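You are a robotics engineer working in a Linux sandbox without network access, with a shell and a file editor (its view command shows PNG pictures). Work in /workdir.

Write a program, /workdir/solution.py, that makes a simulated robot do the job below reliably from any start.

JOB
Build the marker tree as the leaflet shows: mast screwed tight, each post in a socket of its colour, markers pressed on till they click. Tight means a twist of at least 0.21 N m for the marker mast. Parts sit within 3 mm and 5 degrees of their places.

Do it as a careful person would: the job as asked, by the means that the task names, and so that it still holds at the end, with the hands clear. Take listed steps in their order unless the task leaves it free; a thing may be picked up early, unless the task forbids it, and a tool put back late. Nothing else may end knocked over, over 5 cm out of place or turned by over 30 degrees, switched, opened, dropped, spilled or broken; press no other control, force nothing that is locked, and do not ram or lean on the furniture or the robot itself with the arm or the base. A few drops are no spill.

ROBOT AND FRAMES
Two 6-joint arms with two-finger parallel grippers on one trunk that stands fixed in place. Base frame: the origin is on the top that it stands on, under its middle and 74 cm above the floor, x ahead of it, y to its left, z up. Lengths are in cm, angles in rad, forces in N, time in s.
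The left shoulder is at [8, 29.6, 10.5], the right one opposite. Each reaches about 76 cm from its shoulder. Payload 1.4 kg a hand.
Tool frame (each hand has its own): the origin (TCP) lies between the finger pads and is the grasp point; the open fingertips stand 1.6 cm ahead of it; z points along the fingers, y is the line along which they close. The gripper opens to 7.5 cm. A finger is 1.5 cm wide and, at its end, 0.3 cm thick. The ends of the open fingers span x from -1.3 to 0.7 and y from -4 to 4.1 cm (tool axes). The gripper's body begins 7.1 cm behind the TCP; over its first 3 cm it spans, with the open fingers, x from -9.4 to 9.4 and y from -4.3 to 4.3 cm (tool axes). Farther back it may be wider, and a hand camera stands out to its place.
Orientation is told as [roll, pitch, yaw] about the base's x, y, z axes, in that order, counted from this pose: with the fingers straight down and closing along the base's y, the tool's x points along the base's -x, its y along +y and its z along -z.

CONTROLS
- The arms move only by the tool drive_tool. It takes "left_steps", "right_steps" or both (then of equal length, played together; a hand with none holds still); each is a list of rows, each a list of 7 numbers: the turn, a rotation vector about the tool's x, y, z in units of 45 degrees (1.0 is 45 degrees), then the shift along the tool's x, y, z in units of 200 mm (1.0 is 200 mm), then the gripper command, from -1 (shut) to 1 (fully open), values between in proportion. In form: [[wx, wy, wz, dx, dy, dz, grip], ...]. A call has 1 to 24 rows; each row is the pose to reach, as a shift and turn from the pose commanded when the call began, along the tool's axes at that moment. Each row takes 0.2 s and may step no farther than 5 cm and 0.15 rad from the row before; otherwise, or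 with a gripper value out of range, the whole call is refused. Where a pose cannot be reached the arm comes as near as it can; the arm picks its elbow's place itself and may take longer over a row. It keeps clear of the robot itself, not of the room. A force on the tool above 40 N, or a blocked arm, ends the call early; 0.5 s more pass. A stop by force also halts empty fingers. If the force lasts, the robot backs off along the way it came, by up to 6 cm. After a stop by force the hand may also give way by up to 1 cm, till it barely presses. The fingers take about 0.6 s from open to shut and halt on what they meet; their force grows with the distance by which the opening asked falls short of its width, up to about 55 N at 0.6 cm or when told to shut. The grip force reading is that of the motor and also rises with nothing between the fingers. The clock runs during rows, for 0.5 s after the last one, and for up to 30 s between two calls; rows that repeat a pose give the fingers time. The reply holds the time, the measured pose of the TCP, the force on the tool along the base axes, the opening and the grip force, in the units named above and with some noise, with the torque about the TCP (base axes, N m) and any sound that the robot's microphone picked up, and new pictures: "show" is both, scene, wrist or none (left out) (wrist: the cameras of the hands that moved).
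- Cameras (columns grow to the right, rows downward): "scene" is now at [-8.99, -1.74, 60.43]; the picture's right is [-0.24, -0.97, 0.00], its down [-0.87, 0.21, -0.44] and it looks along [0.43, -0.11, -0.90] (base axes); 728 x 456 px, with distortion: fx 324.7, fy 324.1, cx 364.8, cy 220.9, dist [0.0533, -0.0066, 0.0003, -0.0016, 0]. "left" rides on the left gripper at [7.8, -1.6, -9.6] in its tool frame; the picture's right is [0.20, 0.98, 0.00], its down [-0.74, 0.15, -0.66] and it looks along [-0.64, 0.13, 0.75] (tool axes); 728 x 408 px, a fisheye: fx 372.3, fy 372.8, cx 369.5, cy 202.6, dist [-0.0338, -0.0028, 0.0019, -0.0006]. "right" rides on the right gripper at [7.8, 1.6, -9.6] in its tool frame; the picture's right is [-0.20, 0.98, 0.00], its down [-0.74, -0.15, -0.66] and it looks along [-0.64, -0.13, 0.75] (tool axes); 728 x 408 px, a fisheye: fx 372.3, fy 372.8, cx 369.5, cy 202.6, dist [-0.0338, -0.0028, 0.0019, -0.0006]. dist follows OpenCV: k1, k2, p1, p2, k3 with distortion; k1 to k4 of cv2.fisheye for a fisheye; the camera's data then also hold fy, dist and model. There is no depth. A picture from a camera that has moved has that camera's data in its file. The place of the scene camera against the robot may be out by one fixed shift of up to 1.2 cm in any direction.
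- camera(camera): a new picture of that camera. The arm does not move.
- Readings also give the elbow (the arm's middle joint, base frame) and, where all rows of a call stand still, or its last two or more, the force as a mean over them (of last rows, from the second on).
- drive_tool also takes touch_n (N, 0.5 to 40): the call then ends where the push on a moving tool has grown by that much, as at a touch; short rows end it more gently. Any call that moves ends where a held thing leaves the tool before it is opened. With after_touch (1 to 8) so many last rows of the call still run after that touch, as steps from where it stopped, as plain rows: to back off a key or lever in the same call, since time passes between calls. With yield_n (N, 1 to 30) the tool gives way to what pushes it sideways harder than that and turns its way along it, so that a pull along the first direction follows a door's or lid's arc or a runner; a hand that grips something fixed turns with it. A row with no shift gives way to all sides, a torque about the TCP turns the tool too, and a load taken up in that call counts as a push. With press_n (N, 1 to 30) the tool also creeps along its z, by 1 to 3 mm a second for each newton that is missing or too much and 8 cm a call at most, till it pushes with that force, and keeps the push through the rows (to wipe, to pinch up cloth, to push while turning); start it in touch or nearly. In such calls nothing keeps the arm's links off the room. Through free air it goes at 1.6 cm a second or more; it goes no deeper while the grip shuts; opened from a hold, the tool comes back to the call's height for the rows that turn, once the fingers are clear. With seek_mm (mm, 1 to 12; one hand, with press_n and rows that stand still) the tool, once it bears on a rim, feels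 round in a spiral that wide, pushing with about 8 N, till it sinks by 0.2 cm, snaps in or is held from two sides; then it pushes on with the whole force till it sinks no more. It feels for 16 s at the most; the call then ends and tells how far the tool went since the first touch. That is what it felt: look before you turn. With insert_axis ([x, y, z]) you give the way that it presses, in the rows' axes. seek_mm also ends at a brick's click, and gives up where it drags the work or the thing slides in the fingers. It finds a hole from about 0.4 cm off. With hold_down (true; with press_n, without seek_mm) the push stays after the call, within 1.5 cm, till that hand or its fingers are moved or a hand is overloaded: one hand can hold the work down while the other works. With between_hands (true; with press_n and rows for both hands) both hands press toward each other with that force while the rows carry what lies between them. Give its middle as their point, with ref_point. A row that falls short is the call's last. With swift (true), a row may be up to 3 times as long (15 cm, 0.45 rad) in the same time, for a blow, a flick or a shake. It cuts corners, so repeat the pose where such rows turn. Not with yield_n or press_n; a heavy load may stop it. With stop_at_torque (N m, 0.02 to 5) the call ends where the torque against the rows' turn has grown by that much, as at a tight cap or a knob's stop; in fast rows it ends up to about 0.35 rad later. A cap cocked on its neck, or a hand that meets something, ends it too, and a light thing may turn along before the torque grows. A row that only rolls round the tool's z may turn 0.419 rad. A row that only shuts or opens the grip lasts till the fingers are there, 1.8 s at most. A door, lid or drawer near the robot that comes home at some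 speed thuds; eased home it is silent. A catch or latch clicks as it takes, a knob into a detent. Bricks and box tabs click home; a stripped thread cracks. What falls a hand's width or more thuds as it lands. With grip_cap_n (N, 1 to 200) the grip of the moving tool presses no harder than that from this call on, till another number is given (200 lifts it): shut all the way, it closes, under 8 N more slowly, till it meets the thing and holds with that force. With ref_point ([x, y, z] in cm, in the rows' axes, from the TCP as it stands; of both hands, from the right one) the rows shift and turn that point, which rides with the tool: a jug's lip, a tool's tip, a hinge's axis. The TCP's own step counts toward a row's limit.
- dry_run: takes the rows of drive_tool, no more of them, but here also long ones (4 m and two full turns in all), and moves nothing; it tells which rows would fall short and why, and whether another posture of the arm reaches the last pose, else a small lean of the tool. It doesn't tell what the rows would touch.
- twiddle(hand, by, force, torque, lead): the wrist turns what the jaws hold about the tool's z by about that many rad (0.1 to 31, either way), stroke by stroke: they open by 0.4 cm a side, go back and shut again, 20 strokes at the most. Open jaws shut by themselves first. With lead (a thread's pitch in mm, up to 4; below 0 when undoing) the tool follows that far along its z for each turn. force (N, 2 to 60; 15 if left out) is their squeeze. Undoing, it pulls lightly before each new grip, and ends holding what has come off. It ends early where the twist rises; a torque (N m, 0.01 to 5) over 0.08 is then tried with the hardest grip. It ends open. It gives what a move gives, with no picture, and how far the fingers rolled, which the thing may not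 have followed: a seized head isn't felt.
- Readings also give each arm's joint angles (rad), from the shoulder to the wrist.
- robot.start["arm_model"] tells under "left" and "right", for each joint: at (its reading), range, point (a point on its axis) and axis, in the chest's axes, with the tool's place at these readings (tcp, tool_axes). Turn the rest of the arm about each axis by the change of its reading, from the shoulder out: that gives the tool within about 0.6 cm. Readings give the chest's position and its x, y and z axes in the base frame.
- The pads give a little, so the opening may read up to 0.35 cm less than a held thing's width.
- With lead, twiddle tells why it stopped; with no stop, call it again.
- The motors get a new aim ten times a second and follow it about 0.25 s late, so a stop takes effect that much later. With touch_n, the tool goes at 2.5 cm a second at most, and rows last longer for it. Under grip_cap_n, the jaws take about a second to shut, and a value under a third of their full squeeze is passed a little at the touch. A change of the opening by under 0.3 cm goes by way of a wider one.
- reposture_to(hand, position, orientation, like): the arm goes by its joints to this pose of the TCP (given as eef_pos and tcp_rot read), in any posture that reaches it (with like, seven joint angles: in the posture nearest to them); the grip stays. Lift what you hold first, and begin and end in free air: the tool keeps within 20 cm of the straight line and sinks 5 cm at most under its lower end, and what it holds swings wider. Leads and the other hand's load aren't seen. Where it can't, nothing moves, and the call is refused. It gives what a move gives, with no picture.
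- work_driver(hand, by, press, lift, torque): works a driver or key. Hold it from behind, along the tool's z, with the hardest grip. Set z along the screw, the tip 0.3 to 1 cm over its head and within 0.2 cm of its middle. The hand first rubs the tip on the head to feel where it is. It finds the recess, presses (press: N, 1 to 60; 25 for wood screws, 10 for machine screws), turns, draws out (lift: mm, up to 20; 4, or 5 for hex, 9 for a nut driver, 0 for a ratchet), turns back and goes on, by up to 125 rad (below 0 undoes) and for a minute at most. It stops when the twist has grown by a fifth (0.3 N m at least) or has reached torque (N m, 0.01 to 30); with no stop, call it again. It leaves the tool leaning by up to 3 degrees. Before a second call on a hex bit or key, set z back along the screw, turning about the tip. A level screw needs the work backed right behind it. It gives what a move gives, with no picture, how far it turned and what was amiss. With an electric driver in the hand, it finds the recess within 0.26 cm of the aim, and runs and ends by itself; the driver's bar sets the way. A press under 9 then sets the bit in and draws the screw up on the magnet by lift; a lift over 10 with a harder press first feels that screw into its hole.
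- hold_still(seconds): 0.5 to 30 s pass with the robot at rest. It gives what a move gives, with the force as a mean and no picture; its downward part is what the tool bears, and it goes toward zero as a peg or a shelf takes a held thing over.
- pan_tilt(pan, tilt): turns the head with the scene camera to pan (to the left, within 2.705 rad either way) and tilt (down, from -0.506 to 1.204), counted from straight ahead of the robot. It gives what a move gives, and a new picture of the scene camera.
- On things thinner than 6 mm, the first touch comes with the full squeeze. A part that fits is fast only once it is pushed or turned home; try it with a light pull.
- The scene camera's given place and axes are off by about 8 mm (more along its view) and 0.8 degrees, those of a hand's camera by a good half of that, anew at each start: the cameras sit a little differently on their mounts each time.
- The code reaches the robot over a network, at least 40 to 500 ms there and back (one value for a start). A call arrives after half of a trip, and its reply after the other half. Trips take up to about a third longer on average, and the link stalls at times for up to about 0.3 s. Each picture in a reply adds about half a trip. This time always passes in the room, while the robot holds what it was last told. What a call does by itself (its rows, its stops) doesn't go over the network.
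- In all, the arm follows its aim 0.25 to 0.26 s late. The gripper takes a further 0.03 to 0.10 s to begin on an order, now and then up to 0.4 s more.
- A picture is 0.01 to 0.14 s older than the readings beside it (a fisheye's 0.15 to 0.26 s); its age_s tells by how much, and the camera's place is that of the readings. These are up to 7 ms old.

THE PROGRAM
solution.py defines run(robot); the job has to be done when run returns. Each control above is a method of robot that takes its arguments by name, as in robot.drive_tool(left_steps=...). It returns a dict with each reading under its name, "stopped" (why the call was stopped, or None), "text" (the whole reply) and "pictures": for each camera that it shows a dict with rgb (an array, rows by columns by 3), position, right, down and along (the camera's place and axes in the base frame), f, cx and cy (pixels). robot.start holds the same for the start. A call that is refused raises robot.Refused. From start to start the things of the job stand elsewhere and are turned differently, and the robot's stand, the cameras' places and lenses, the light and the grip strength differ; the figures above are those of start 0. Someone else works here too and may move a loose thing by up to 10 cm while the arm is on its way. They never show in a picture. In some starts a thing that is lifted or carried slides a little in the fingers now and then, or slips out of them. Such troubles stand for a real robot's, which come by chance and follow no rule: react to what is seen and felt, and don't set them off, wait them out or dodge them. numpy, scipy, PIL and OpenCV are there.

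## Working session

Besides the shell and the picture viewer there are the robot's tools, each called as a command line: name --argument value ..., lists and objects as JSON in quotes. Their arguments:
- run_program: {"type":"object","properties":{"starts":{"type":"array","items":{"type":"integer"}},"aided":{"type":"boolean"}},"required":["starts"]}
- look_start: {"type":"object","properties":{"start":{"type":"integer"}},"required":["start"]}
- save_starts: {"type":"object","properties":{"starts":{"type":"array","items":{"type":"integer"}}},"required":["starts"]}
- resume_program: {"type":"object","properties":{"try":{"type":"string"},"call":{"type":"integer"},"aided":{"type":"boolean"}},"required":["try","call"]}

Start 0 reads:
time_s: 0.0
left_eef_pos: [38.91, 21.99, 11.79]
left_tcp_rot: [-0.004, 0.014, 0.0]
left_force: [-0.9, -0.5, -0.4]
left_torque: [-0.01, 0.0, 0.0]
left_gripper_width: 7.49
left_grasp_force: 0.1
left_joint angles: [0.209, 0.442, 0.0, 1.314, 1.398, 1.566, 0.209]
left_elbow: [18.98, 27.29, 34.47]
right_eef_pos: [18.8, -62.85, 11.6]
right_tcp_rot: [-0.014, 0.0, -0.001]
right_force: [-0.4, -0.3, 0.1]
right_torque: [-0.01, 0.0, -0.01]
right_gripper_width: 7.5
right_grasp_force: 0.1
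right_joint angles: [-1.086, 0.37, 0.0, 1.419, 1.34, 1.578, -1.084]
right_elbow: [11.42, -40.33, 35.32]
chest position: [0.0, -0.0, 10.49]
chest axes: [[1.0, 0.0, 0.0], [0.0, 1.0, 0.0], [0.0, 0.0, 1.0]]
head pan, tilt: [-0.243, 1.112]
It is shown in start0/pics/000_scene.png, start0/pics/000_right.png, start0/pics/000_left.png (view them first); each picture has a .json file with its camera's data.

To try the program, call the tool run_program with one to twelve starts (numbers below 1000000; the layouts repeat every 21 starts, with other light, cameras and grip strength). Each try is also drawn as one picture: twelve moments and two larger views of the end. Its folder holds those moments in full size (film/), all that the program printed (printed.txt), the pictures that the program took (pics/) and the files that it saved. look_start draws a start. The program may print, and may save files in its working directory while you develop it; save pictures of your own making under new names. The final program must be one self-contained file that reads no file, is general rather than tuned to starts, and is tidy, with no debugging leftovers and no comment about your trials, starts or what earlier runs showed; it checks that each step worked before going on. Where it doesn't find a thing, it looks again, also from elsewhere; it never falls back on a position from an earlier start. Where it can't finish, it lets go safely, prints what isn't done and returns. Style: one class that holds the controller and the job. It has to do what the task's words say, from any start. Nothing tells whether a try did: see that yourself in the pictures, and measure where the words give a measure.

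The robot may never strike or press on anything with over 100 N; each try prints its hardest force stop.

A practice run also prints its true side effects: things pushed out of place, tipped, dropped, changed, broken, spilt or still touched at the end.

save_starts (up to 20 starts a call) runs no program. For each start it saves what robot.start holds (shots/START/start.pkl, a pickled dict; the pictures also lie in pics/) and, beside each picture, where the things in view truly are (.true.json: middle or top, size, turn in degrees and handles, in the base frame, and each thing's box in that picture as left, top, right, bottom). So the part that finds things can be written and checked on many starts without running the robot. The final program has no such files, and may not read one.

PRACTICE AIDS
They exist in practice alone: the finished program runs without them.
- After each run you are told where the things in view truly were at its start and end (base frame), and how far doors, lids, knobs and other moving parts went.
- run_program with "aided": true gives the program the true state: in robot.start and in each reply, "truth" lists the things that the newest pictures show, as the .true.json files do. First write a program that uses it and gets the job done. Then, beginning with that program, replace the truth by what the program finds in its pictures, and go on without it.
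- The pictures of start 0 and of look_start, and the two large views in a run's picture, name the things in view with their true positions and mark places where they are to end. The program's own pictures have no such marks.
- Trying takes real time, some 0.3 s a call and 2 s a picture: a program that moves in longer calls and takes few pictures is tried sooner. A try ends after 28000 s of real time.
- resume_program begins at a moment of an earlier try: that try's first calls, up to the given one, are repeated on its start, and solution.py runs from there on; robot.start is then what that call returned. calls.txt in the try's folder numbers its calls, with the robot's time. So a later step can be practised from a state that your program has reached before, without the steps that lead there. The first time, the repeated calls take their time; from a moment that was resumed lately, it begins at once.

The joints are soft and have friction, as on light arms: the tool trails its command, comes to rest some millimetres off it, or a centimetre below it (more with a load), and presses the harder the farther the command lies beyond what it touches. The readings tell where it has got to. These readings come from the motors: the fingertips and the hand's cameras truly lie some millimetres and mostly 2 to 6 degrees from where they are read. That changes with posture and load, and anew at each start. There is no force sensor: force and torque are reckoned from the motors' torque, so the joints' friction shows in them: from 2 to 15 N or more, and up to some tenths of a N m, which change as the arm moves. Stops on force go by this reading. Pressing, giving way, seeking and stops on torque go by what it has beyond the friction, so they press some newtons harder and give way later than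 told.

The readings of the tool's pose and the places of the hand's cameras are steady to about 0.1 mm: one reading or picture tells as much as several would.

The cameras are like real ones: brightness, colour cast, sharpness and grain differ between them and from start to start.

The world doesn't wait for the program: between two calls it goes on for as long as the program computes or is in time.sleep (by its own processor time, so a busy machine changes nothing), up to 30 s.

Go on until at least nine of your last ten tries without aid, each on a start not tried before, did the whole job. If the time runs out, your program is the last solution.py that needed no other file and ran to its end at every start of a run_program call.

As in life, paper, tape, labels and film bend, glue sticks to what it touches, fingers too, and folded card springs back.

```bash
cd /workdir; ls -laR . | head -50; cat start0/pics/*.json; nproc; free -g; python3 -c "import cv2, scipy, numpy, sys; print(cv2.__version__, scipy.__version__, numpy.__version__, sys.version)"; pip list 2>/dev/null
```

```text
.:
total 16
drwxr-xr-x  4 agent agent 4096 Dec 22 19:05 .
drwxr-xr-x 22 root  root  4096 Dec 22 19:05 ..
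drwxr-xr-x  2 agent agent 4096 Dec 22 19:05 pics
drwxr-xr-x  3 agent agent 4096 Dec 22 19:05 start0

./pics:
total 8
drwxr-xr-x 2 agent agent 4096 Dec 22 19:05 .
drwxr-xr-x 4 agent agent 4096 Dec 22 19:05 ..

./start0:
total 12
drwxr-xr-x 3 agent agent 4096 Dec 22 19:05 .
drwxr-xr-x 4 agent agent 4096 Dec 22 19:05 ..
drwxr-xr-x 2 agent agent 4096 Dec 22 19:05 pics

./start0/pics:
total 1092
drwxr-xr-x 2 agent agent   4096 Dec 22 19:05 .
drwxr-xr-x 3 agent agent   4096 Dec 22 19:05 ..
-rw-r--r-- 1 agent agent    273 Jan  1  1970 000_left.json
-rw-r--r-- 1 agent agent 303515 Jan  1  1970 000_left.png
-rw-r--r-- 1 agent agent    275 Jan  1  1970 000_right.json
-rw-r--r-- 1 agent agent 345617 Jan  1  1970 000_right.png
-rw-r--r-- 1 agent agent    275 Jan  1  1970 000_scene.json
-rw-r--r-- 1 agent agent 440441 Jan  1  1970 000_scene.png
{"position": [31.28, 20.35, 21.55], "right": [-0.2038, 0.9791, 0.0007], "down": [0.7477, 0.1553, 0.6457], "along": [0.6321, 0.1321, -0.7636], "f": 372.3, "cx": 369.5, "cy": 202.6, "fy": 372.8, "dist": [-0.0338, -0.0028, 0.0019, -0.0006], "model": "fisheye", "age_s": 0.192}{"position": [10.99, -60.96, 21.22], "right": [0.2042, 0.9789, -0.0132], "down": [0.7394, -0.1453, 0.6574], "along": [0.6415, -0.144, -0.7535], "f": 372.3, "cx": 369.5, "cy": 202.6, "fy": 372.8, "dist": [-0.0338, -0.0028, 0.0019, -0.0006], "model": "fisheye", "age_s": 0.232}{"position": [-8.99, -1.74, 60.43], "right": [-0.2396, -0.9709, 0.0], "down": [-0.8702, 0.2148, -0.4434], "along": [0.4305, -0.1063, -0.8963], "f": 324.7, "cx": 364.8, "cy": 220.9, "fy": 324.1, "dist": [0.0533, -0.0066, 0.0003, -0.0016, 0], "model": "radial", "age_s": 0.095}2
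               total        used        free      shared  buff/cache   available
Mem:               3           0           3           0           0           3
Swap:              0           0           0
4.12.0 1.16.1 2.3.5 3.13.15 (main, Aug  5 2026, 12:25:43) [GCC 15.3.0]
```

View /workdir/start0/pics/000_scene.png

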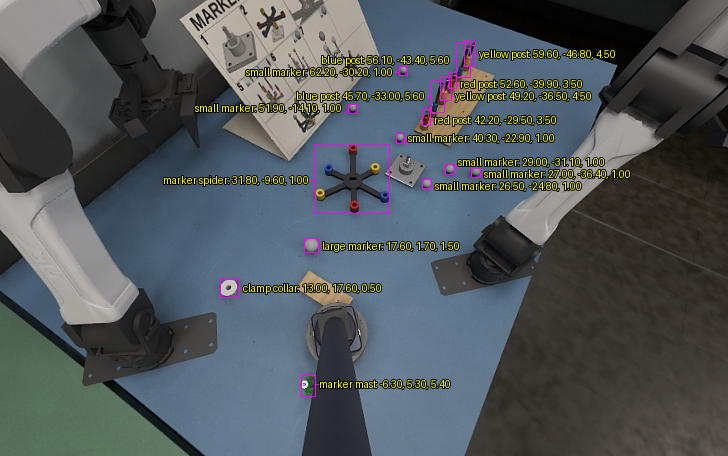

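View /workdir/start0/pics/000_left.png

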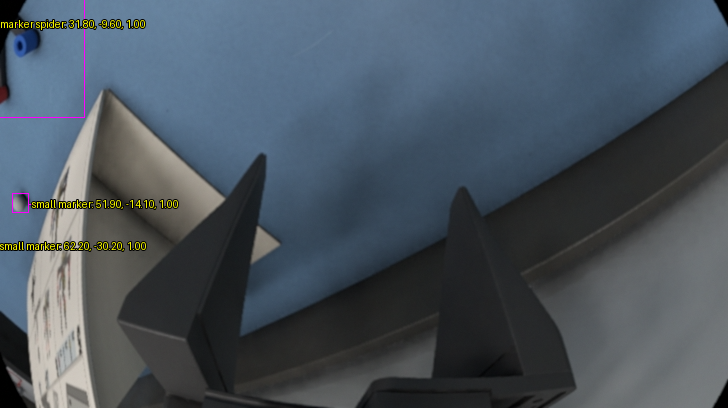

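View /workdir/start0/pics/000_right.png

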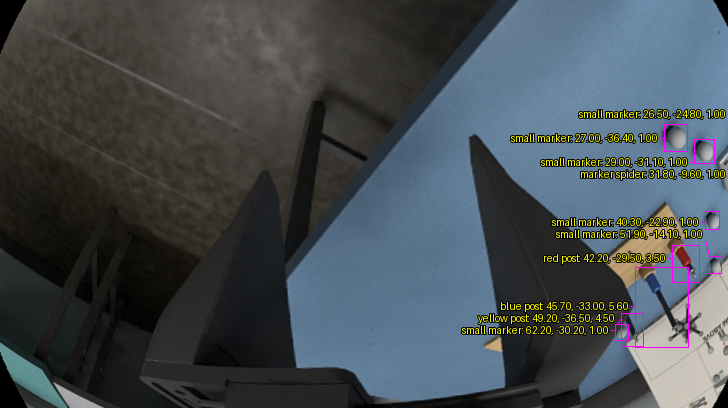

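save_starts --starts '[0,1,2,3,4,5,6,7,8,9,10,11,12,13,14,15,16,17,18,19]'

```text
shots/0: start.pkl, pics/000_scene.true.json, pics/000_right.true.json, pics/000_left.true.json
shots/1: start.pkl, pics/000_scene.true.json, pics/000_right.true.json, pics/000_left.true.json
shots/2: start.pkl, pics/000_scene.true.json, pics/000_right.true.json, pics/000_left.true.json
shots/3: start.pkl, pics/000_scene.true.json, pics/000_right.true.json, pics/000_left.true.json
shots/4: start.pkl, pics/000_scene.true.json, pics/000_right.true.json, pics/000_left.true.json
shots/5: start.pkl, pics/000_scene.true.json, pics/000_right.true.json, pics/000_left.true.json
shots/6: start.pkl, pics/000_scene.true.json, pics/000_right.true.json, pics/000_left.true.json
shots/7: start.pkl, pics/000_scene.true.json, pics/000_right.true.json, pics/000_left.true.json
shots/8: start.pkl, pics/000_scene.true.json, pics/000_right.true.json, pics/000_left.true.json
shots/9: start.pkl, pics/000_scene.true.json, pics/000_right.true.json, pics/000_left.true.json
shots/10: start.pkl, pics/000_scene.true.json, pics/000_right.true.json, pics/000_left.true.json
shots/11: start.pkl, pics/000_scene.true.json, pics/000_right.true.json, pics/000_left.true.json
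shots/12: start.pkl, pics/000_scene.true.json, pics/000_right.true.json, pics/000_left.true.json
shots/13: start.pkl, pics/000_scene.true.json, pics/000_right.true.json, pics/000_left.true.json
shots/14: start.pkl, pics/000_scene.true.json, pics/000_right.true.json, pics/000_left.true.json
shots/15: start.pkl, pics/000_scene.true.json, pics/000_right.true.json, pics/000_left.true.json
shots/16: start.pkl, pics/000_scene.true.json, pics/000_right.true.json, pics/000_left.true.json
shots/17: start.pkl, pics/000_scene.true.json, pics/000_right.true.json, pics/000_left.true.json
shots/18: start.pkl, pics/000_scene.true.json, pics/000_right.true.json, pics/000_left.true.json
shots/19: start.pkl, pics/000_scene.true.json, pics/000_right.true.json, pics/000_left.true.json
```

save_starts --starts '[20]'

```text
shots/20: start.pkl, pics/000_scene.true.json, pics/000_right.true.json, pics/000_left.true.json
```

```bash
cd /workdir; ls shots/0 shots/0/pics; cat shots/0/pics/000_scene.true.json; python3 -c "
import pickle
d=pickle.load(open('shots/0/start.pkl','rb'))
for k,v in d.items():
    if k=='pictures':
        for c,p in v.items(): print(c,{a:(b.shape if hasattr(b,'shape') and a=='rgb' else b) for a,b in p.items()})
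    else: print(k,repr(v))
"
```

```text
shots/0:
pics
start.pkl

shots/0/pics:
000_left.json
000_left.png
000_left.true.json
000_right.json
000_right.png
000_right.true.json
000_scene.json
000_scene.png
000_scene.true.json
{"time_s": 0.0, "things": [{"name": "marker spider", "centre": [31.8, -9.6, 1.0], "size": [16.9, 15.6, 1.9], "yaw": -13.0, "tilt": 0, "foot_top_z": [0.0, 1.9], "box": [315, 144, 389, 213]}, {"name": "clamp collar", "centre": [13.0, 17.6, 0.5], "size": [3.0, 3.0, 0.9], "yaw": 51.0, "tilt": 0, "foot_top_z": [0.0, 0.9], "box": [220, 279, 239, 297]}, {"name": "red post", "centre": [42.2, -29.5, 3.5], "size": [1.3, 1.3, 5.5], "yaw": -45.0, "tilt": 0, "foot_top_z": [0.7, 6.2], "box": [422, 109, 430, 125]}, {"name": "blue post", "centre": [56.1, -43.4, 5.6], "size": [1.3, 1.3, 9.7], "yaw": -45.0, "tilt": 0, "foot_top_z": [0.7, 10.4], "box": [456, 43, 470, 77]}, {"name": "yellow post", "centre": [49.2, -36.5, 4.5], "size": [1.3, 1.3, 7.5], "yaw": -45.0, "tilt": 0, "foot_top_z": [0.7, 8.2], "box": [440, 77, 451, 100]}, {"name": "red post", "centre": [52.6, -39.9, 3.5], "size": [1.3, 1.3, 5.5], "yaw": -45.0, "tilt": 0, "foot_top_z": [0.7, 6.2], "box": [449, 72, 456, 88]}, {"name": "blue post", "centre": [45.7, -33.0, 5.6], "size": [1.3, 1.3, 9.7], "yaw": -45.0, "tilt": 0, "foot_top_z": [0.7, 10.4], "box": [431, 81, 444, 112]}, {"name": "yellow post", "centre": [59.6, -46.8, 4.5], "size": [1.3, 1.3, 7.5], "yaw": -45.0, "tilt": 0, "foot_top_z": [0.7, 8.2], "box": [464, 41, 475, 66]}, {"name": "marker mast", "centre": [-6.3, 5.3, 5.4], "size": [2.8, 2.8, 10.7], "yaw": 177.0, "tilt": 0, "foot_top_z": [0.0, 10.7], "box": [301, 375, 315, 396]}, {"name": "small marker", "centre": [40.3, -22.9, 1.0], "size": [1.9, 1.9, 2.0], "yaw": -103.0, "tilt": 0, "foot_top_z": [0.0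, 2.0], "box": [396, 133, 404, 143]}, {"name": "small marker", "centre": [51.9, -14.1, 1.0], "size": [1.9, 1.9, 2.0], "yaw": -179.0, "tilt": 0, "foot_top_z": [0.0, 2.0], "box": [348, 104, 357, 113]}, {"name": "small marker", "centre": [26.5, -24.8, 1.0], "size": [1.9, 1.9, 2.0], "yaw": -142.0, "tilt": 0, "foot_top_z": [0.0, 2.0], "box": [422, 179, 431, 188]}, {"name": "small marker", "centre": [29.0, -31.1, 1.0], "size": [1.9, 1.9, 2.0], "yaw": 56.0, "tilt": 0, "foot_top_z": [0.0, 2.0], "box": [445, 164, 454, 174]}, {"name": "small marker", "centre": [62.2, -30.2, 1.0], "size": [1.9, 1.9, 2.0], "yaw": 127.0, "tilt": 0, "foot_top_z": [0.0, 2.0], "box": [399, 66, 407, 75]}, {"name": "small marker", "centre": [27.0, -36.4, 1.0], "size": [1.9, 1.9, 2.0], "yaw": -41.0, "tilt": 0, "foot_top_z": [0.0, 2.0], "box": [471, 168, 480, 177]}, {"name": "large marker", "centre": [17.6, 1.7, 1.5], "size": [2.8, 2.8, 2.9], "yaw": -28.0, "tilt": 0, "foot_top_z": [0.0, 2.9], "box": [304, 238, 318, 252]}]}stopped None
text 'time_s: 0.0\nleft_eef_pos: [38.91, 21.99, 11.79]\nleft_tcp_rot: [-0.004, 0.014, 0.0]\nleft_force: [-0.9, -0.5, -0.4]\nleft_torque: [-0.01, 0.0, 0.0]\nleft_gripper_width: 7.49\nleft_grasp_force: 0.1\nleft_joint angles: [0.209, 0.442, 0.0, 1.314, 1.398, 1.566, 0.209]\nleft_elbow: [18.98, 27.29, 34.47]\nright_eef_pos: [18.8, -62.85, 11.6]\nright_tcp_rot: [-0.014, 0.0, -0.001]\nright_force: [-0.4, -0.3, 0.1]\nright_torque: [-0.01, 0.0, -0.01]\nright_gripper_width: 7.5\nright_grasp_force: 0.1\nright_joint angles: [-1.086, 0.37, 0.0, 1.419, 1.34, 1.578, -1.084]\nright_elbow: [11.42, -40.33, 35.32]\nchest position: [0.0, -0.0, 10.49]\nchest axes: [[1.0, 0.0, 0.0], [0.0, 1.0, 0.0], [0.0, 0.0, 1.0]]\nhead pan, tilt: [-0.243, 1.112]'
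time_s 0.0
left_eef_pos [38.91, 21.99, 11.79]
left_tcp_rot [-0.004, 0.014, 0.0]
left_force [-0.9, -0.5, -0.4]
left_torque [-0.01, 0.0, 0.0]
left_gripper_width 7.49
left_grasp_force 0.1
left_joint angles [0.209, 0.442, 0.0, 1.314, 1.398, 1.566, 0.209]
left_elbow [18.98, 27.29, 34.47]
right_eef_pos [18.8, -62.85, 11.6]
right_tcp_rot [-0.014, 0.0, -0.001]
right_force [-0.4, -0.3, 0.1]
right_torque [-0.01, 0.0, -0.01]
right_gripper_width 7.5
right_grasp_force 0.1
right_joint angles [-1.086, 0.37, 0.0, 1.419, 1.34, 1.578, -1.084]
right_elbow [11.42, -40.33, 35.32]
chest position [0.0, -0.0, 10.49]
chest axes [[1.0, 0.0, 0.0], [0.0, 1.0, 0.0], [0.0, 0.0, 1.0]]
head pan, tilt [-0.243, 1.112]
scene {'position': array([-8.99, -1.74, 60.43]), 'right': array([-0.2396, -0.9709,  0.    ]), 'down': array([-0.8702,  0.2148, -0.4434]), 'along': array([ 0.4305, -0.1063, -0.8963]), 'f': 324.7, 'cx': 364.8, 'cy': 220.9, 'fy': 324.1, 'dist': array([ 0.0533, -0.0066,  0.0003, -0.0016,  0.    ]), 'model': 'radial', 'age_s': 0.095, 'rgb': (456, 728, 3)}
right {'position': array([ 10.99, -60.96,  21.22]), 'right': array([ 0.2042,  0.9789, -0.0132]), 'down': array([ 0.7394, -0.1453,  0.6574]), 'along': array([ 0.6415, -0.144 , -0.7535]), 'f': 372.3, 'cx': 369.5, 'cy': 202.6, 'fy': 372.8, 'dist': array([-0.0338, -0.0028,  0.0019, -0.0006]), 'model': 'fisheye', 'age_s': 0.232, 'rgb': (408, 728, 3)}
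left {'position': array([31.28, 20.35, 21.55]), 'right': array([-2.038e-01,  9.791e-01,  7.000e-04]), 'down': array([0.7477, 0.1553, 0.6457]), 'along': array([ 0.6321,  0.1321, -0.7636]), 'f': 372.3, 'cx': 369.5, 'cy': 202.6, 'fy': 372.8, 'dist': array([-0.0338, -0.0028,  0.0019, -0.0006]), 'model': 'fisheye', 'age_s': 0.192, 'rgb': (408, 728, 3)}
arm_model {'left': {'at': [0.20874, 0.44192, 0.0, 1.31423, 1.39801, 1.56486, 0.20926], 'range': [[-2.58309, 3.01942], [-1.53589, 2.05949], [0.0, 0.0], [0.03491, 3.05433], [-1.53589, 1.53589], [0.03491, 3.10669], [-2.05949, 2.05949]], 'point': [[6.0, 30.0, -4.09], [7.96, 29.58, 0.0], [7.96, 29.58, 0.0], [19.0, 27.24, 23.87], [43.64, 22.03, 25.25], [47.42, 21.23, 17.8], [43.5, 22.04, 14.32]], 'axis': [[0.0, 0.0, -1.0], [0.2072, 0.9783, 0.0], [0.0, 0.0, 0.0], [0.2072, 0.9783, 0.0], [0.2072, 0.9783, 0.0], [0.9782, -0.2071, -0.0124], [0.0134, 0.0032, 0.9999]], 'slides': [False, False, False, False, False, False, False], 'tcp': [38.93, 21.99, 1.28], 'tool_axes': [[-0.9999, -0.0007, 0.0134], [-0.0007, 1.0, -0.0032], [-0.0134, -0.0032, -0.9999]]}, 'right': {'at': [-1.08507, 0.37071, 0.0, 1.41895, 1.33954, 1.57813, -1.08333], 'range': [[-2.58309, 3.01942], [-1.53589, 2.05949], [0.0, 0.0], [0.03491, 3.05433], [-1.53589, 1.53589], [0.03491, 3.10669], [-2.05949, 2.05949]], 'point': [[6.0, -30.0, -4.09], [6.94, -31.77, 0.0], [6.94, -31.77, 0.0], [11.4, -40.22, 24.61], [23.18, -62.52, 25.15], [25.06, -66.1, 17.8], [23.21, -62.66, 14.22]], 'axis': [[0.0, 0.0, 1.0], [0.8843, 0.4669, 0.0], [0.0, 0.0, 0.0], [0.8843, 0.4669, 0.0], [0.8843, 0.4669, 0.0], [-0.4669, 0.8842, -0.0123], [-0.0007, -0.0143, -0.9999]], 'slides': [False, False, False, False, False, False, False], 'tcp': [18.8, -62.84, 1.12], 'tool_axes': [[-1.0, 0.0017, 0.0006], [0.0017, 0.9999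, -0.0143], [-0.0007, -0.0143, -0.9999]]}}
```

```bash
cd /workdir; mkdir -p dev; python3 -c "
import cv2,numpy as np
for g in range(4):
    ims=[]
    for s in range(g*6,g*6+6):
        if s>20: ims.append(np.zeros((456,728,3),np.uint8)); continue
        im=cv2.imread(f'shots/{s}/pics/000_scene.png'); cv2.putText(im,str(s),(10,30),0,1,(0,255,255),2); ims.append(im)
    cv2.imwrite(f'dev/m{g}.png',np.vstack([np.hstack(ims[i:i+2]) for i in (0,2,4)]))
"
```

```text
(no output)
```

View /workdir/dev/m0.png

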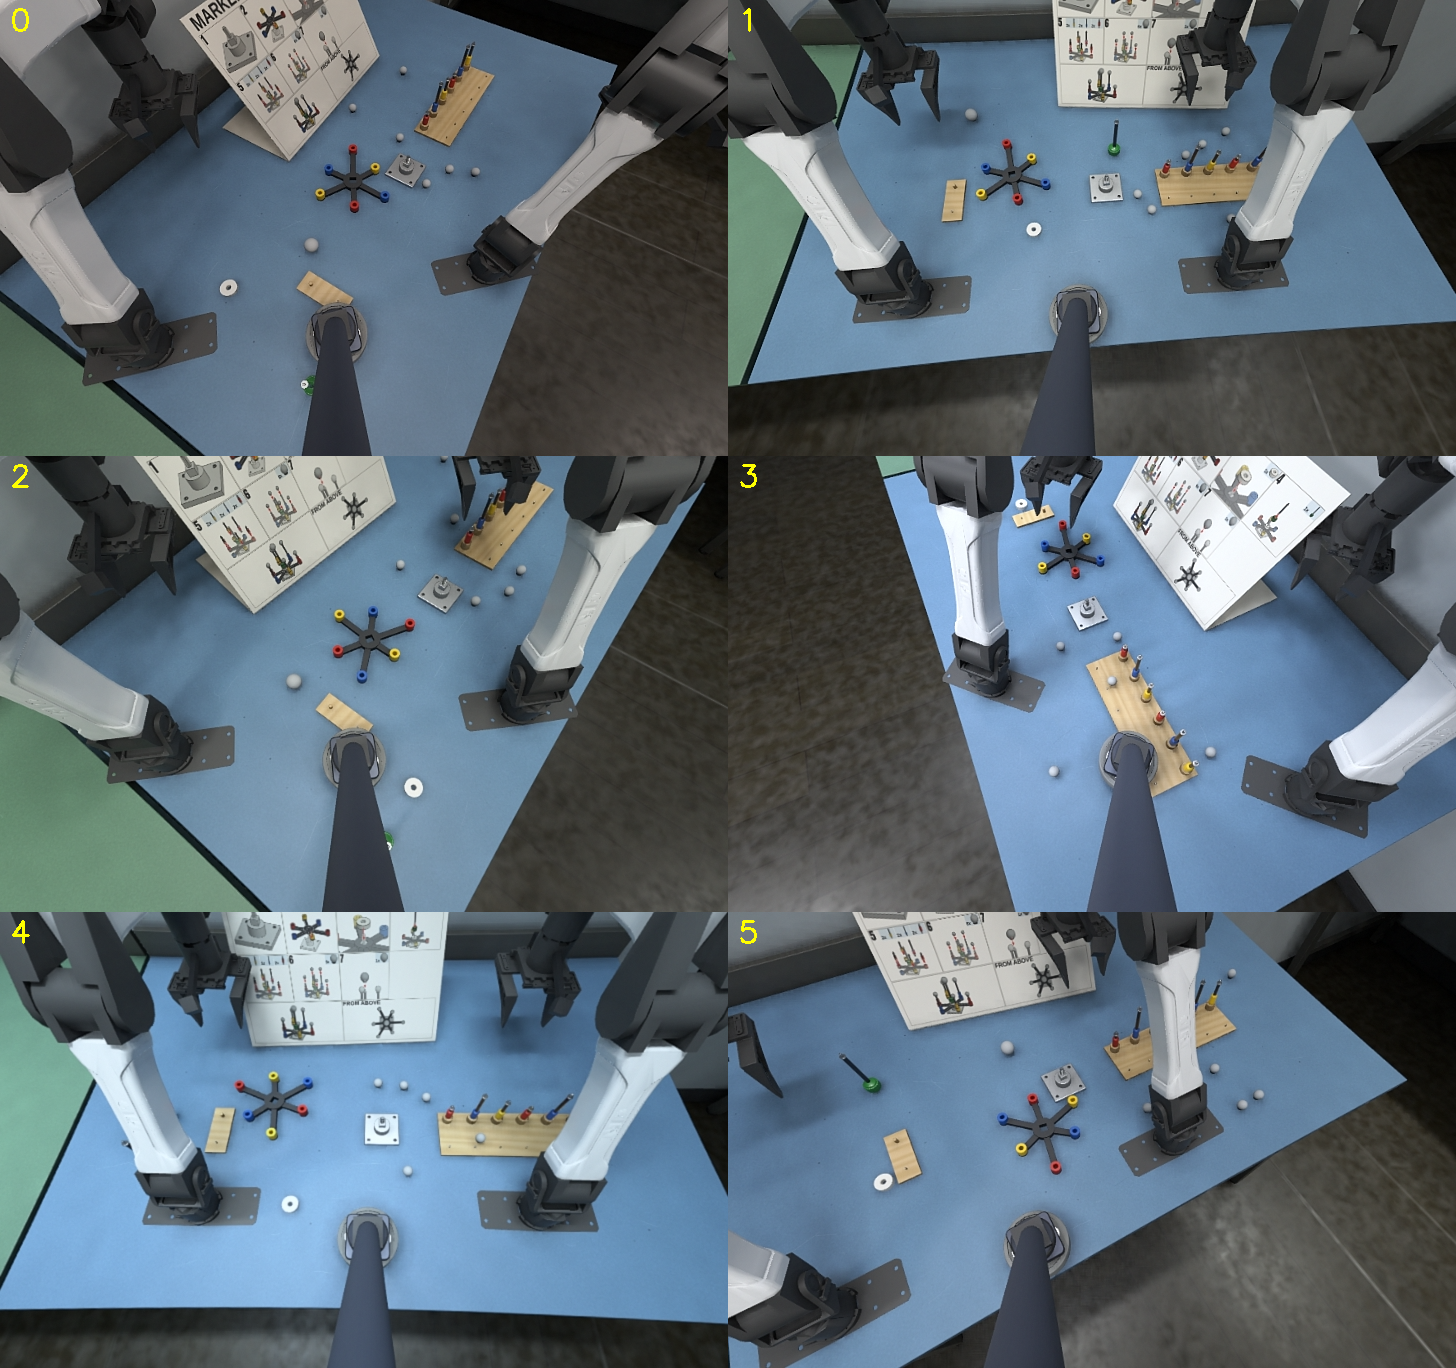

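View /workdir/dev/m1.png

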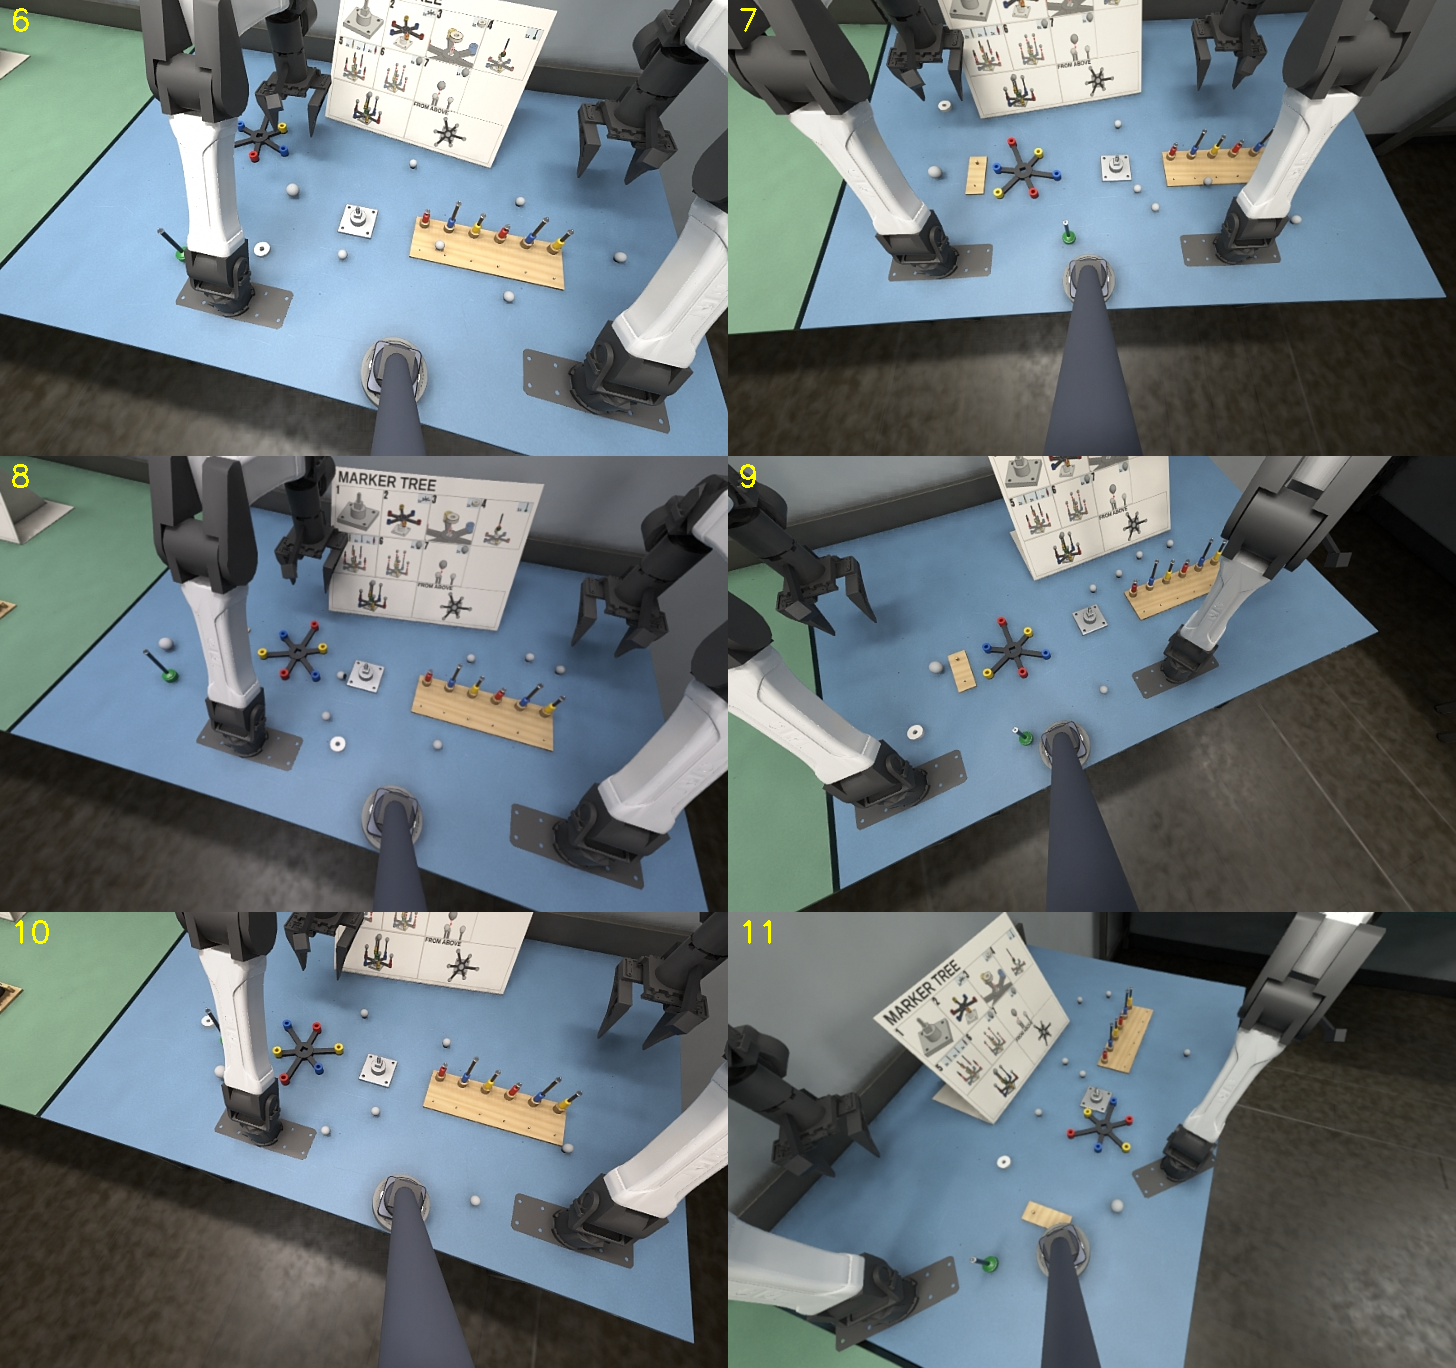

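View /workdir/dev/m2.png

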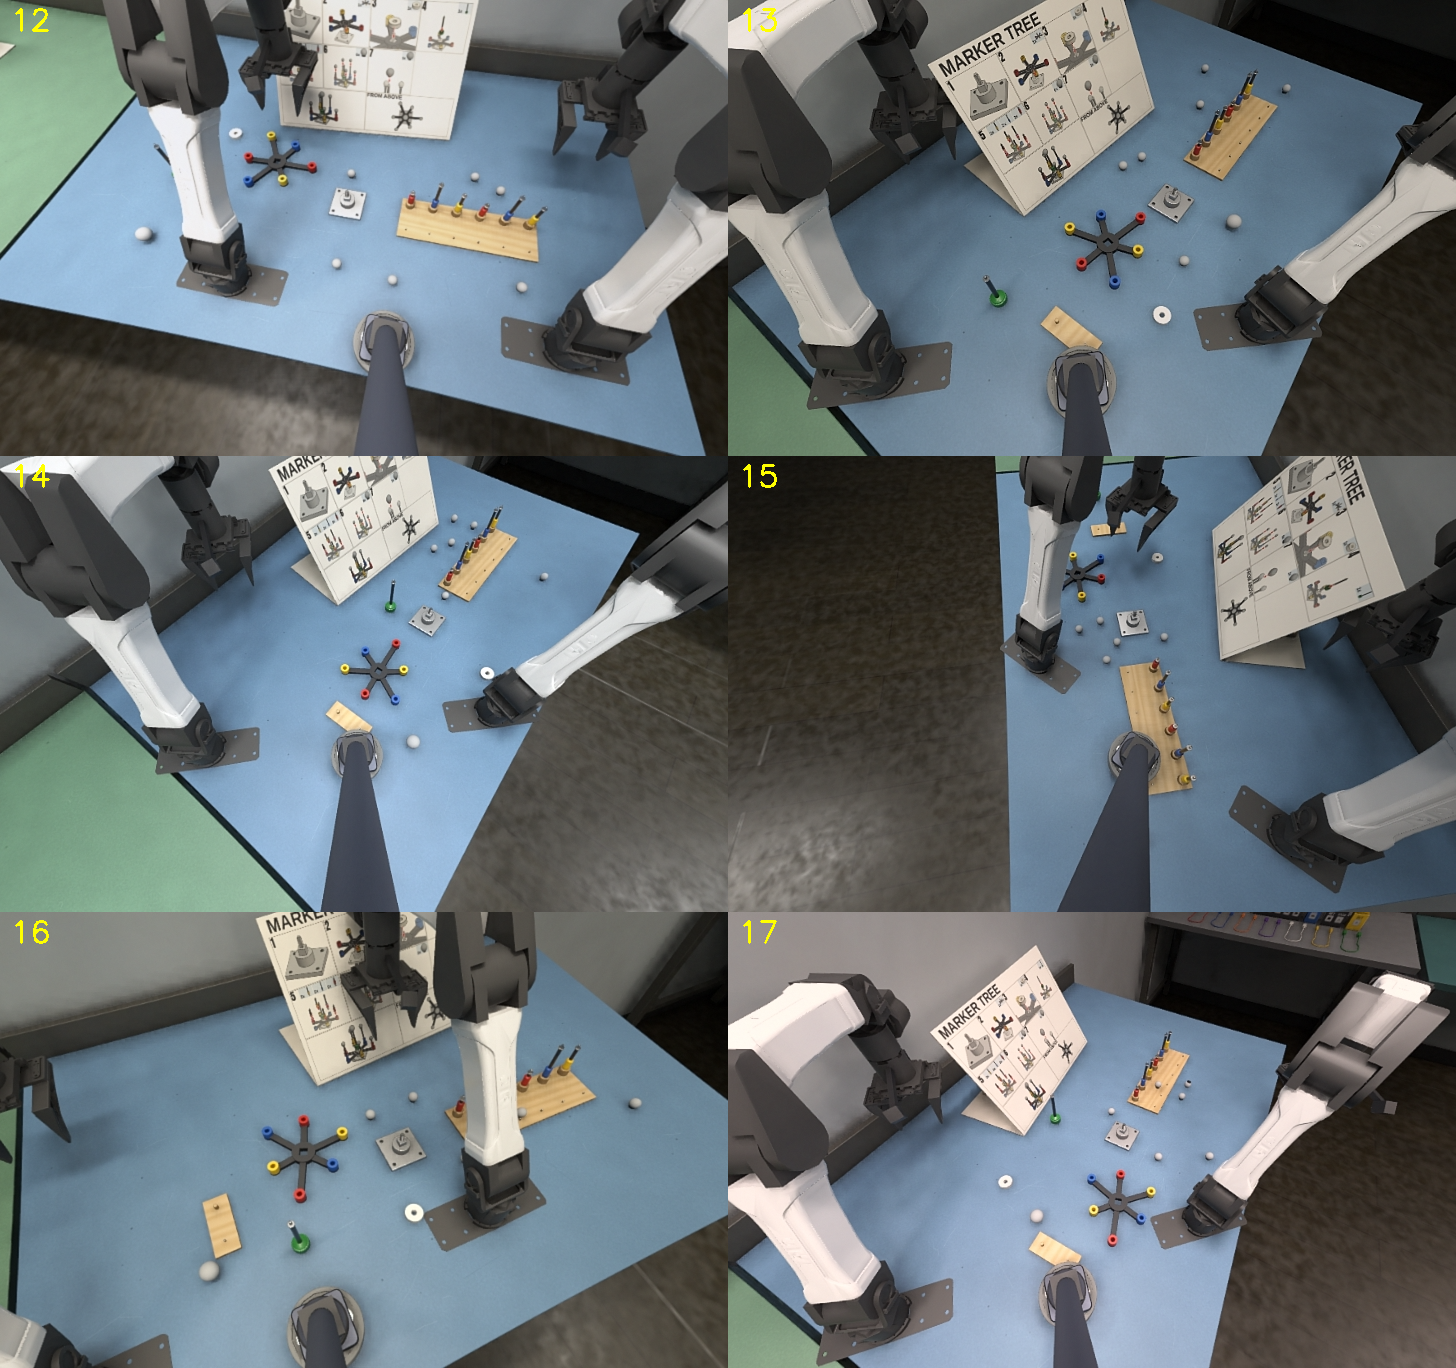

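View /workdir/dev/m3.png

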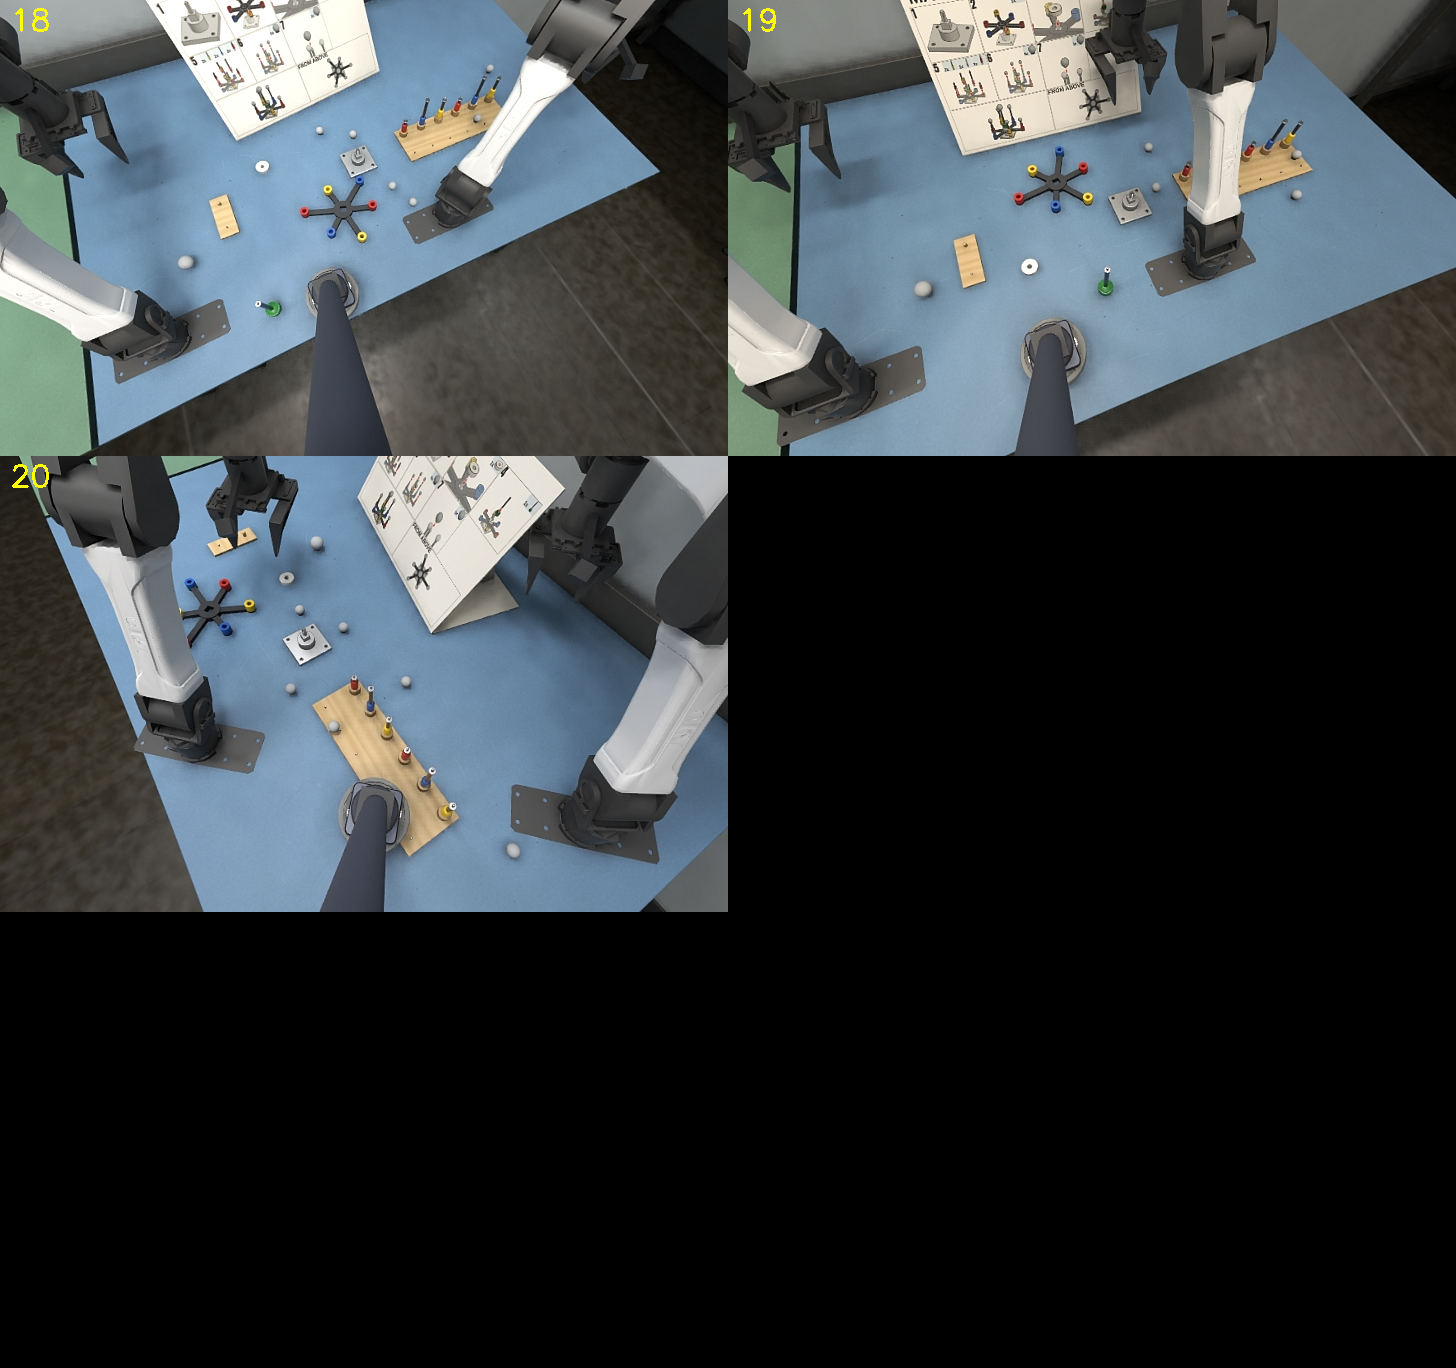

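```bash
cd /workdir; python3 -c "
import cv2,numpy as np
im=cv2.imread('shots/13/pics/000_scene.png')
src=np.float32([[201,64],[386,-40],[427,104],[296,213]])
im8=cv2.imread('shots/8/pics/000_scene.png')
src=np.float32([[334,12],[544,28],[498,173],[329,153]])
M=cv2.getPerspectiveTransform(src,np.float32([[0,0],[1200,0],[1200,950],[0,950]]))
cv2.imwrite('dev/leaf.png',cv2.warpPerspective(im8,M,(1200,950),flags=cv2.INTER_CUBIC))
"
python3 - <<'E'
import json,pickle
for s in range(21):
    T={}
    for c in ('scene','left','right'):
        for t in json.load(open(f'/workdir/shots/{s}/pics/000_{c}.true.json'))['things']:
            T[(t['name'],tuple(t['centre']))]=t
    d=pickle.load(open(f'/workdir/shots/{s}/start.pkl','rb'))
    print(s,'L',d['left_eef_pos'],'R',d['right_eef_pos'],d['head pan, tilt'])
    print('   ',' '.join(f"{k[0].split()[-1][:4] if 'post' not in k[0] and 'marker' != k[0].split()[-1] else k[0][0]}({k[1][0]:.0f},{k[1][1]:.0f}{'' if t['foot_top_z'][0] in (0,0.7) and 'post' in k[0] or t['foot_top_z'][0]==0 else ',z'+str(t['foot_top_z'][0])}{'' if t['tilt']==0 else ',t'+str(t['tilt'])})" for k,t in T.items()))
E
```

```text
0 L [38.91, 21.99, 11.79] R [18.8, -62.85, 11.6] [-0.243, 1.112]
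    spid(32,-10) coll(13,18) r(42,-30) b(56,-43) y(49,-36) r(53,-40) b(46,-33) y(60,-47) mast(-6,5) s(40,-23) s(52,-14) s(26,-25) s(29,-31) s(62,-30) s(27,-36) l(18,2)
1 L [39.85, 29.61, 10.92] R [39.82, -29.65, 12.0] [-0.086, 1.131]
    spid(32,13) coll(18,8) r(29,-21) b(29,-40) y(29,-30) r(29,-35) b(29,-26) y(29,-45) mast(36,-10) s(20,-16) s(36,-31) s(34,-26) s(40,-37) s(24,-14) s(17,-32) l(49,23)
2 L [30.68, 29.7, 12.36] R [39.73, -29.68, 12.57] [-0.126, 1.189]
    spid(23,-7) coll(-5,-9) r(42,-30) y(49,-36) r(53,-40) b(46,-33) mast(-12,-3) s(28,-28) s(29,-35) s(39,-15) s(50,-29) s(69,-31) s(34,-39) l(16,9) leaf(52,6)
3 L [39.83, 29.69, 12.74] R [38.76, -22.08, 13.26] [0.37, 1.145]
    spid(43,29) coll(53,46) r(20,7) b(6,-7) y(13,0) r(10,-3) b(16,4) y(3,-10) mast(25,45) s(14,8,z0.6) s(-6,12) s(18,20) s(24,10) s(7,-14) l(47,50) leaf(54,2)
4 L [39.84, 29.64, 11.23] R [39.78, -29.63, 11.94] [0.016, 1.122]
    spid(28,21) coll(6,14) r(24,-16) b(24,-35) y(24,-26) r(24,-30) b(24,-21) y(24,-40) mast(14,40) s(33,-2) s(13,-7) s(20,-22,z0.6) s(34,-49) s(32,-7) s(29,-12) l(24,40)
5 L [39.78, 29.62, 11.27] R [39.89, -29.62, 11.91] [-0.503, 1.114]
    spid(18,-10) coll(23,19) r(29,-31) b(29,-50) y(29,-40) r(29,-45) b(29,-36) y(29,-55) mast(43,16) s(6,-50) s(5,-46) s(14,-29) s(15,-46) s(35,-66) l(39,-11) leaf(60,-17)
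6 L [39.88, 29.64, 10.18] R [39.87, -29.65, 11.82] [0.236, 1.009]
    spid(45,42) coll(16,29) r(29,-1) b(29,-20) y(29,-10) r(29,-15) b(29,-6) y(29,-25) mast(12,42) s(39,-19) s(44,4) s(30,-37) s(18,13) s(24,-4,z0.6) s(17,-17) l(30,28)
7 L [39.71, 29.66, 11.4] R [39.62, -29.66, 12.08] [-0.044, 1.19]
    spid(28,15) coll(47,35) r(29,-21) b(29,-40) y(29,-30) r(29,-35) b(29,-26) y(29,-45) mast(10,4) s(21,-12) s(12,-45) s(39,-9) s(33,-52) s(16,-15) s(22,-28,z0.6) l(27,34)
8 L [39.56, 29.64, 11.73] R [39.81, -29.59, 11.9] [0.295, 1.014]
    spid(29,29) coll(10,13) r(29,-1) b(29,-20) y(29,-10) r(29,-15) b(29,-6) y(29,-25) mast(14,52) s(25,18,z-0.5,t106) s(38,-9) s(16,-6) s(41,-28) s(42,-22) s(15,17) l(21,58)
9 L [39.9, 29.55, 10.18] R [16.08, -54.2, 12.49] [-0.433, 1.201]
    spid(27,3) coll(16,27) r(29,-31) b(29,-50) y(29,-40) r(29,-45) b(29,-36) y(29,-55) mast(5,7) s(35,-22) s(40,-38) s(16,-54,z-0.5,t87) s(40,-48) s(8,-12) s(36,-30) l(29,20)
10 L [39.81, 29.63, 11.29] R [39.89, -29.65, 11.88] [0.321, 1.201]
    spid(25,30) coll(27,54) r(29,-1) b(29,-20) y(29,-10) r(29,-15) b(29,-6) y(29,-25) mast(23,46,z0.6) s(40,20) s(21,-28) s(10,18) s(5,-13) s(17,10) s(38,0) l(15,44)
11 L [30.67, 29.57, 11.25] R [18.75, -62.95, 11.8] [-0.445, 1.059]
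    spid(23,-19) coll(24,6) r(42,-30) b(56,-43) y(49,-36) r(53,-40) b(46,-33) y(60,-47) mast(4,14) s(40,-22) s(35,-52) s(70,-34) s(68,-44) s(34,-6) s(47,-19) l(4,-13)
12 L [39.85, 29.64, 12.47] R [39.85, -29.68, 12.65] [0.206, 1.075]
    spid(34,30) coll(41,44) r(29,-1) b(29,-20) y(29,-10) r(29,-15) b(29,-6) y(29,-25) mast(26,50) s(39,-14) s(37,-20) s(13,11) s(12,0) s(15,-23) s(34,14) l(11,50)
13 L [38.8, 22.04, 12.73] R [18.76, -62.92, 12.37] [-0.127, 1.009]
    spid(24,-8) coll(9,-14) r(42,-30) b(56,-43) y(49,-36) r(53,-40) b(46,-33) y(60,-47) mast(15,13) s(44,-18) s(58,-35) s(71,-40) s(42,-14) s(18,-21) s(60,-57) l(25,-32)
14 L [38.81, 21.99, 12.44] R [18.67, -63.04, 11.85] [-0.141, 1.15]
    spid(19,-8) coll(15,-32) r(42,-30) b(56,-43) y(49,-36) r(53,-40) b(46,-33) y(60,-47) mast(36,-13) s(55,-29) s(40,-55) s(62,-42) s(56,-34) s(38,-28) s(66,-38) l(2,-12)
15 L [39.75, 29.69, 11.3] R [38.77, -22.05, 12.04] [0.635, 1.157]
    spid(31,39) coll(50,24) r(20,7) b(6,-7) y(13,0) r(10,-3) b(16,4) y(3,-10) mast(59,52) s(21,18) s(23,25) s(15,17) s(18,28) s(29,10) l(61,32) leaf(54,-2)
16 L [39.77, 29.64, 10.96] R [39.9, -29.67, 11.67] [-0.421, 1.004]
    spid(27,-6) coll(10,-19) r(24,-36) b(24,-55) y(24,-46) r(24,-50) b(24,-41) y(24,-60) mast(13,-0) s(19,-46,z0.6) s(30,-20) s(31,-30) s(12,-67) s(37,-53) l(14,13) leaf(54,-34)
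17 L [38.81, 22.08, 12.42] R [18.69, -62.85, 11.64] [-0.284, 0.946]
    spid(14,-14) coll(26,9) r(42,-30) b(56,-43) y(49,-36) r(53,-40) b(46,-33) y(60,-47) mast(41,-6) s(45,-38,z0.6) s(39,-21) s(39,-43) s(19,-40) s(43,-46,z-0.4,t159) s(22,-28) l(16,3)
18 L [39.49, 29.66, 11.72] R [18.92, -62.94, 12.09] [-0.428, 1.201]
    spid(17,-8) coll(35,4) r(29,-31) b(29,-50) y(29,-40) r(29,-45) b(29,-36) y(29,-55) mast(3,11) s(34,-19) s(38,-61) s(38,-12) s(17,-22) s(12,-24) s(25,-49,z0.6) l(19,24)
19 L [39.87, 29.59, 11.21] R [39.88, -29.63, 11.93] [-0.34, 1.077]
    spid(32,-9) coll(16,0) r(24,-36) b(24,-55) y(24,-46) r(24,-50) b(24,-41) y(24,-60) mast(7,-12) s(32,-49) s(24,-29) s(20,-60,z0.6) s(34,-32) s(20,-42,z0.6) s(12,-55) l(18,18)
20 L [39.71, 29.66, 11.42] R [38.92, -21.97, 12.08] [0.195, 1.08]
    spid(30,39) coll(42,27) r(20,7) b(6,-7) y(13,0) r(10,-3) b(16,4) y(3,-10) mast(66,42) s(18,18) s(23,-1) s(32,12) s(12,9,z0.6) s(35,22) s(-0,-20) l(53,23)
```

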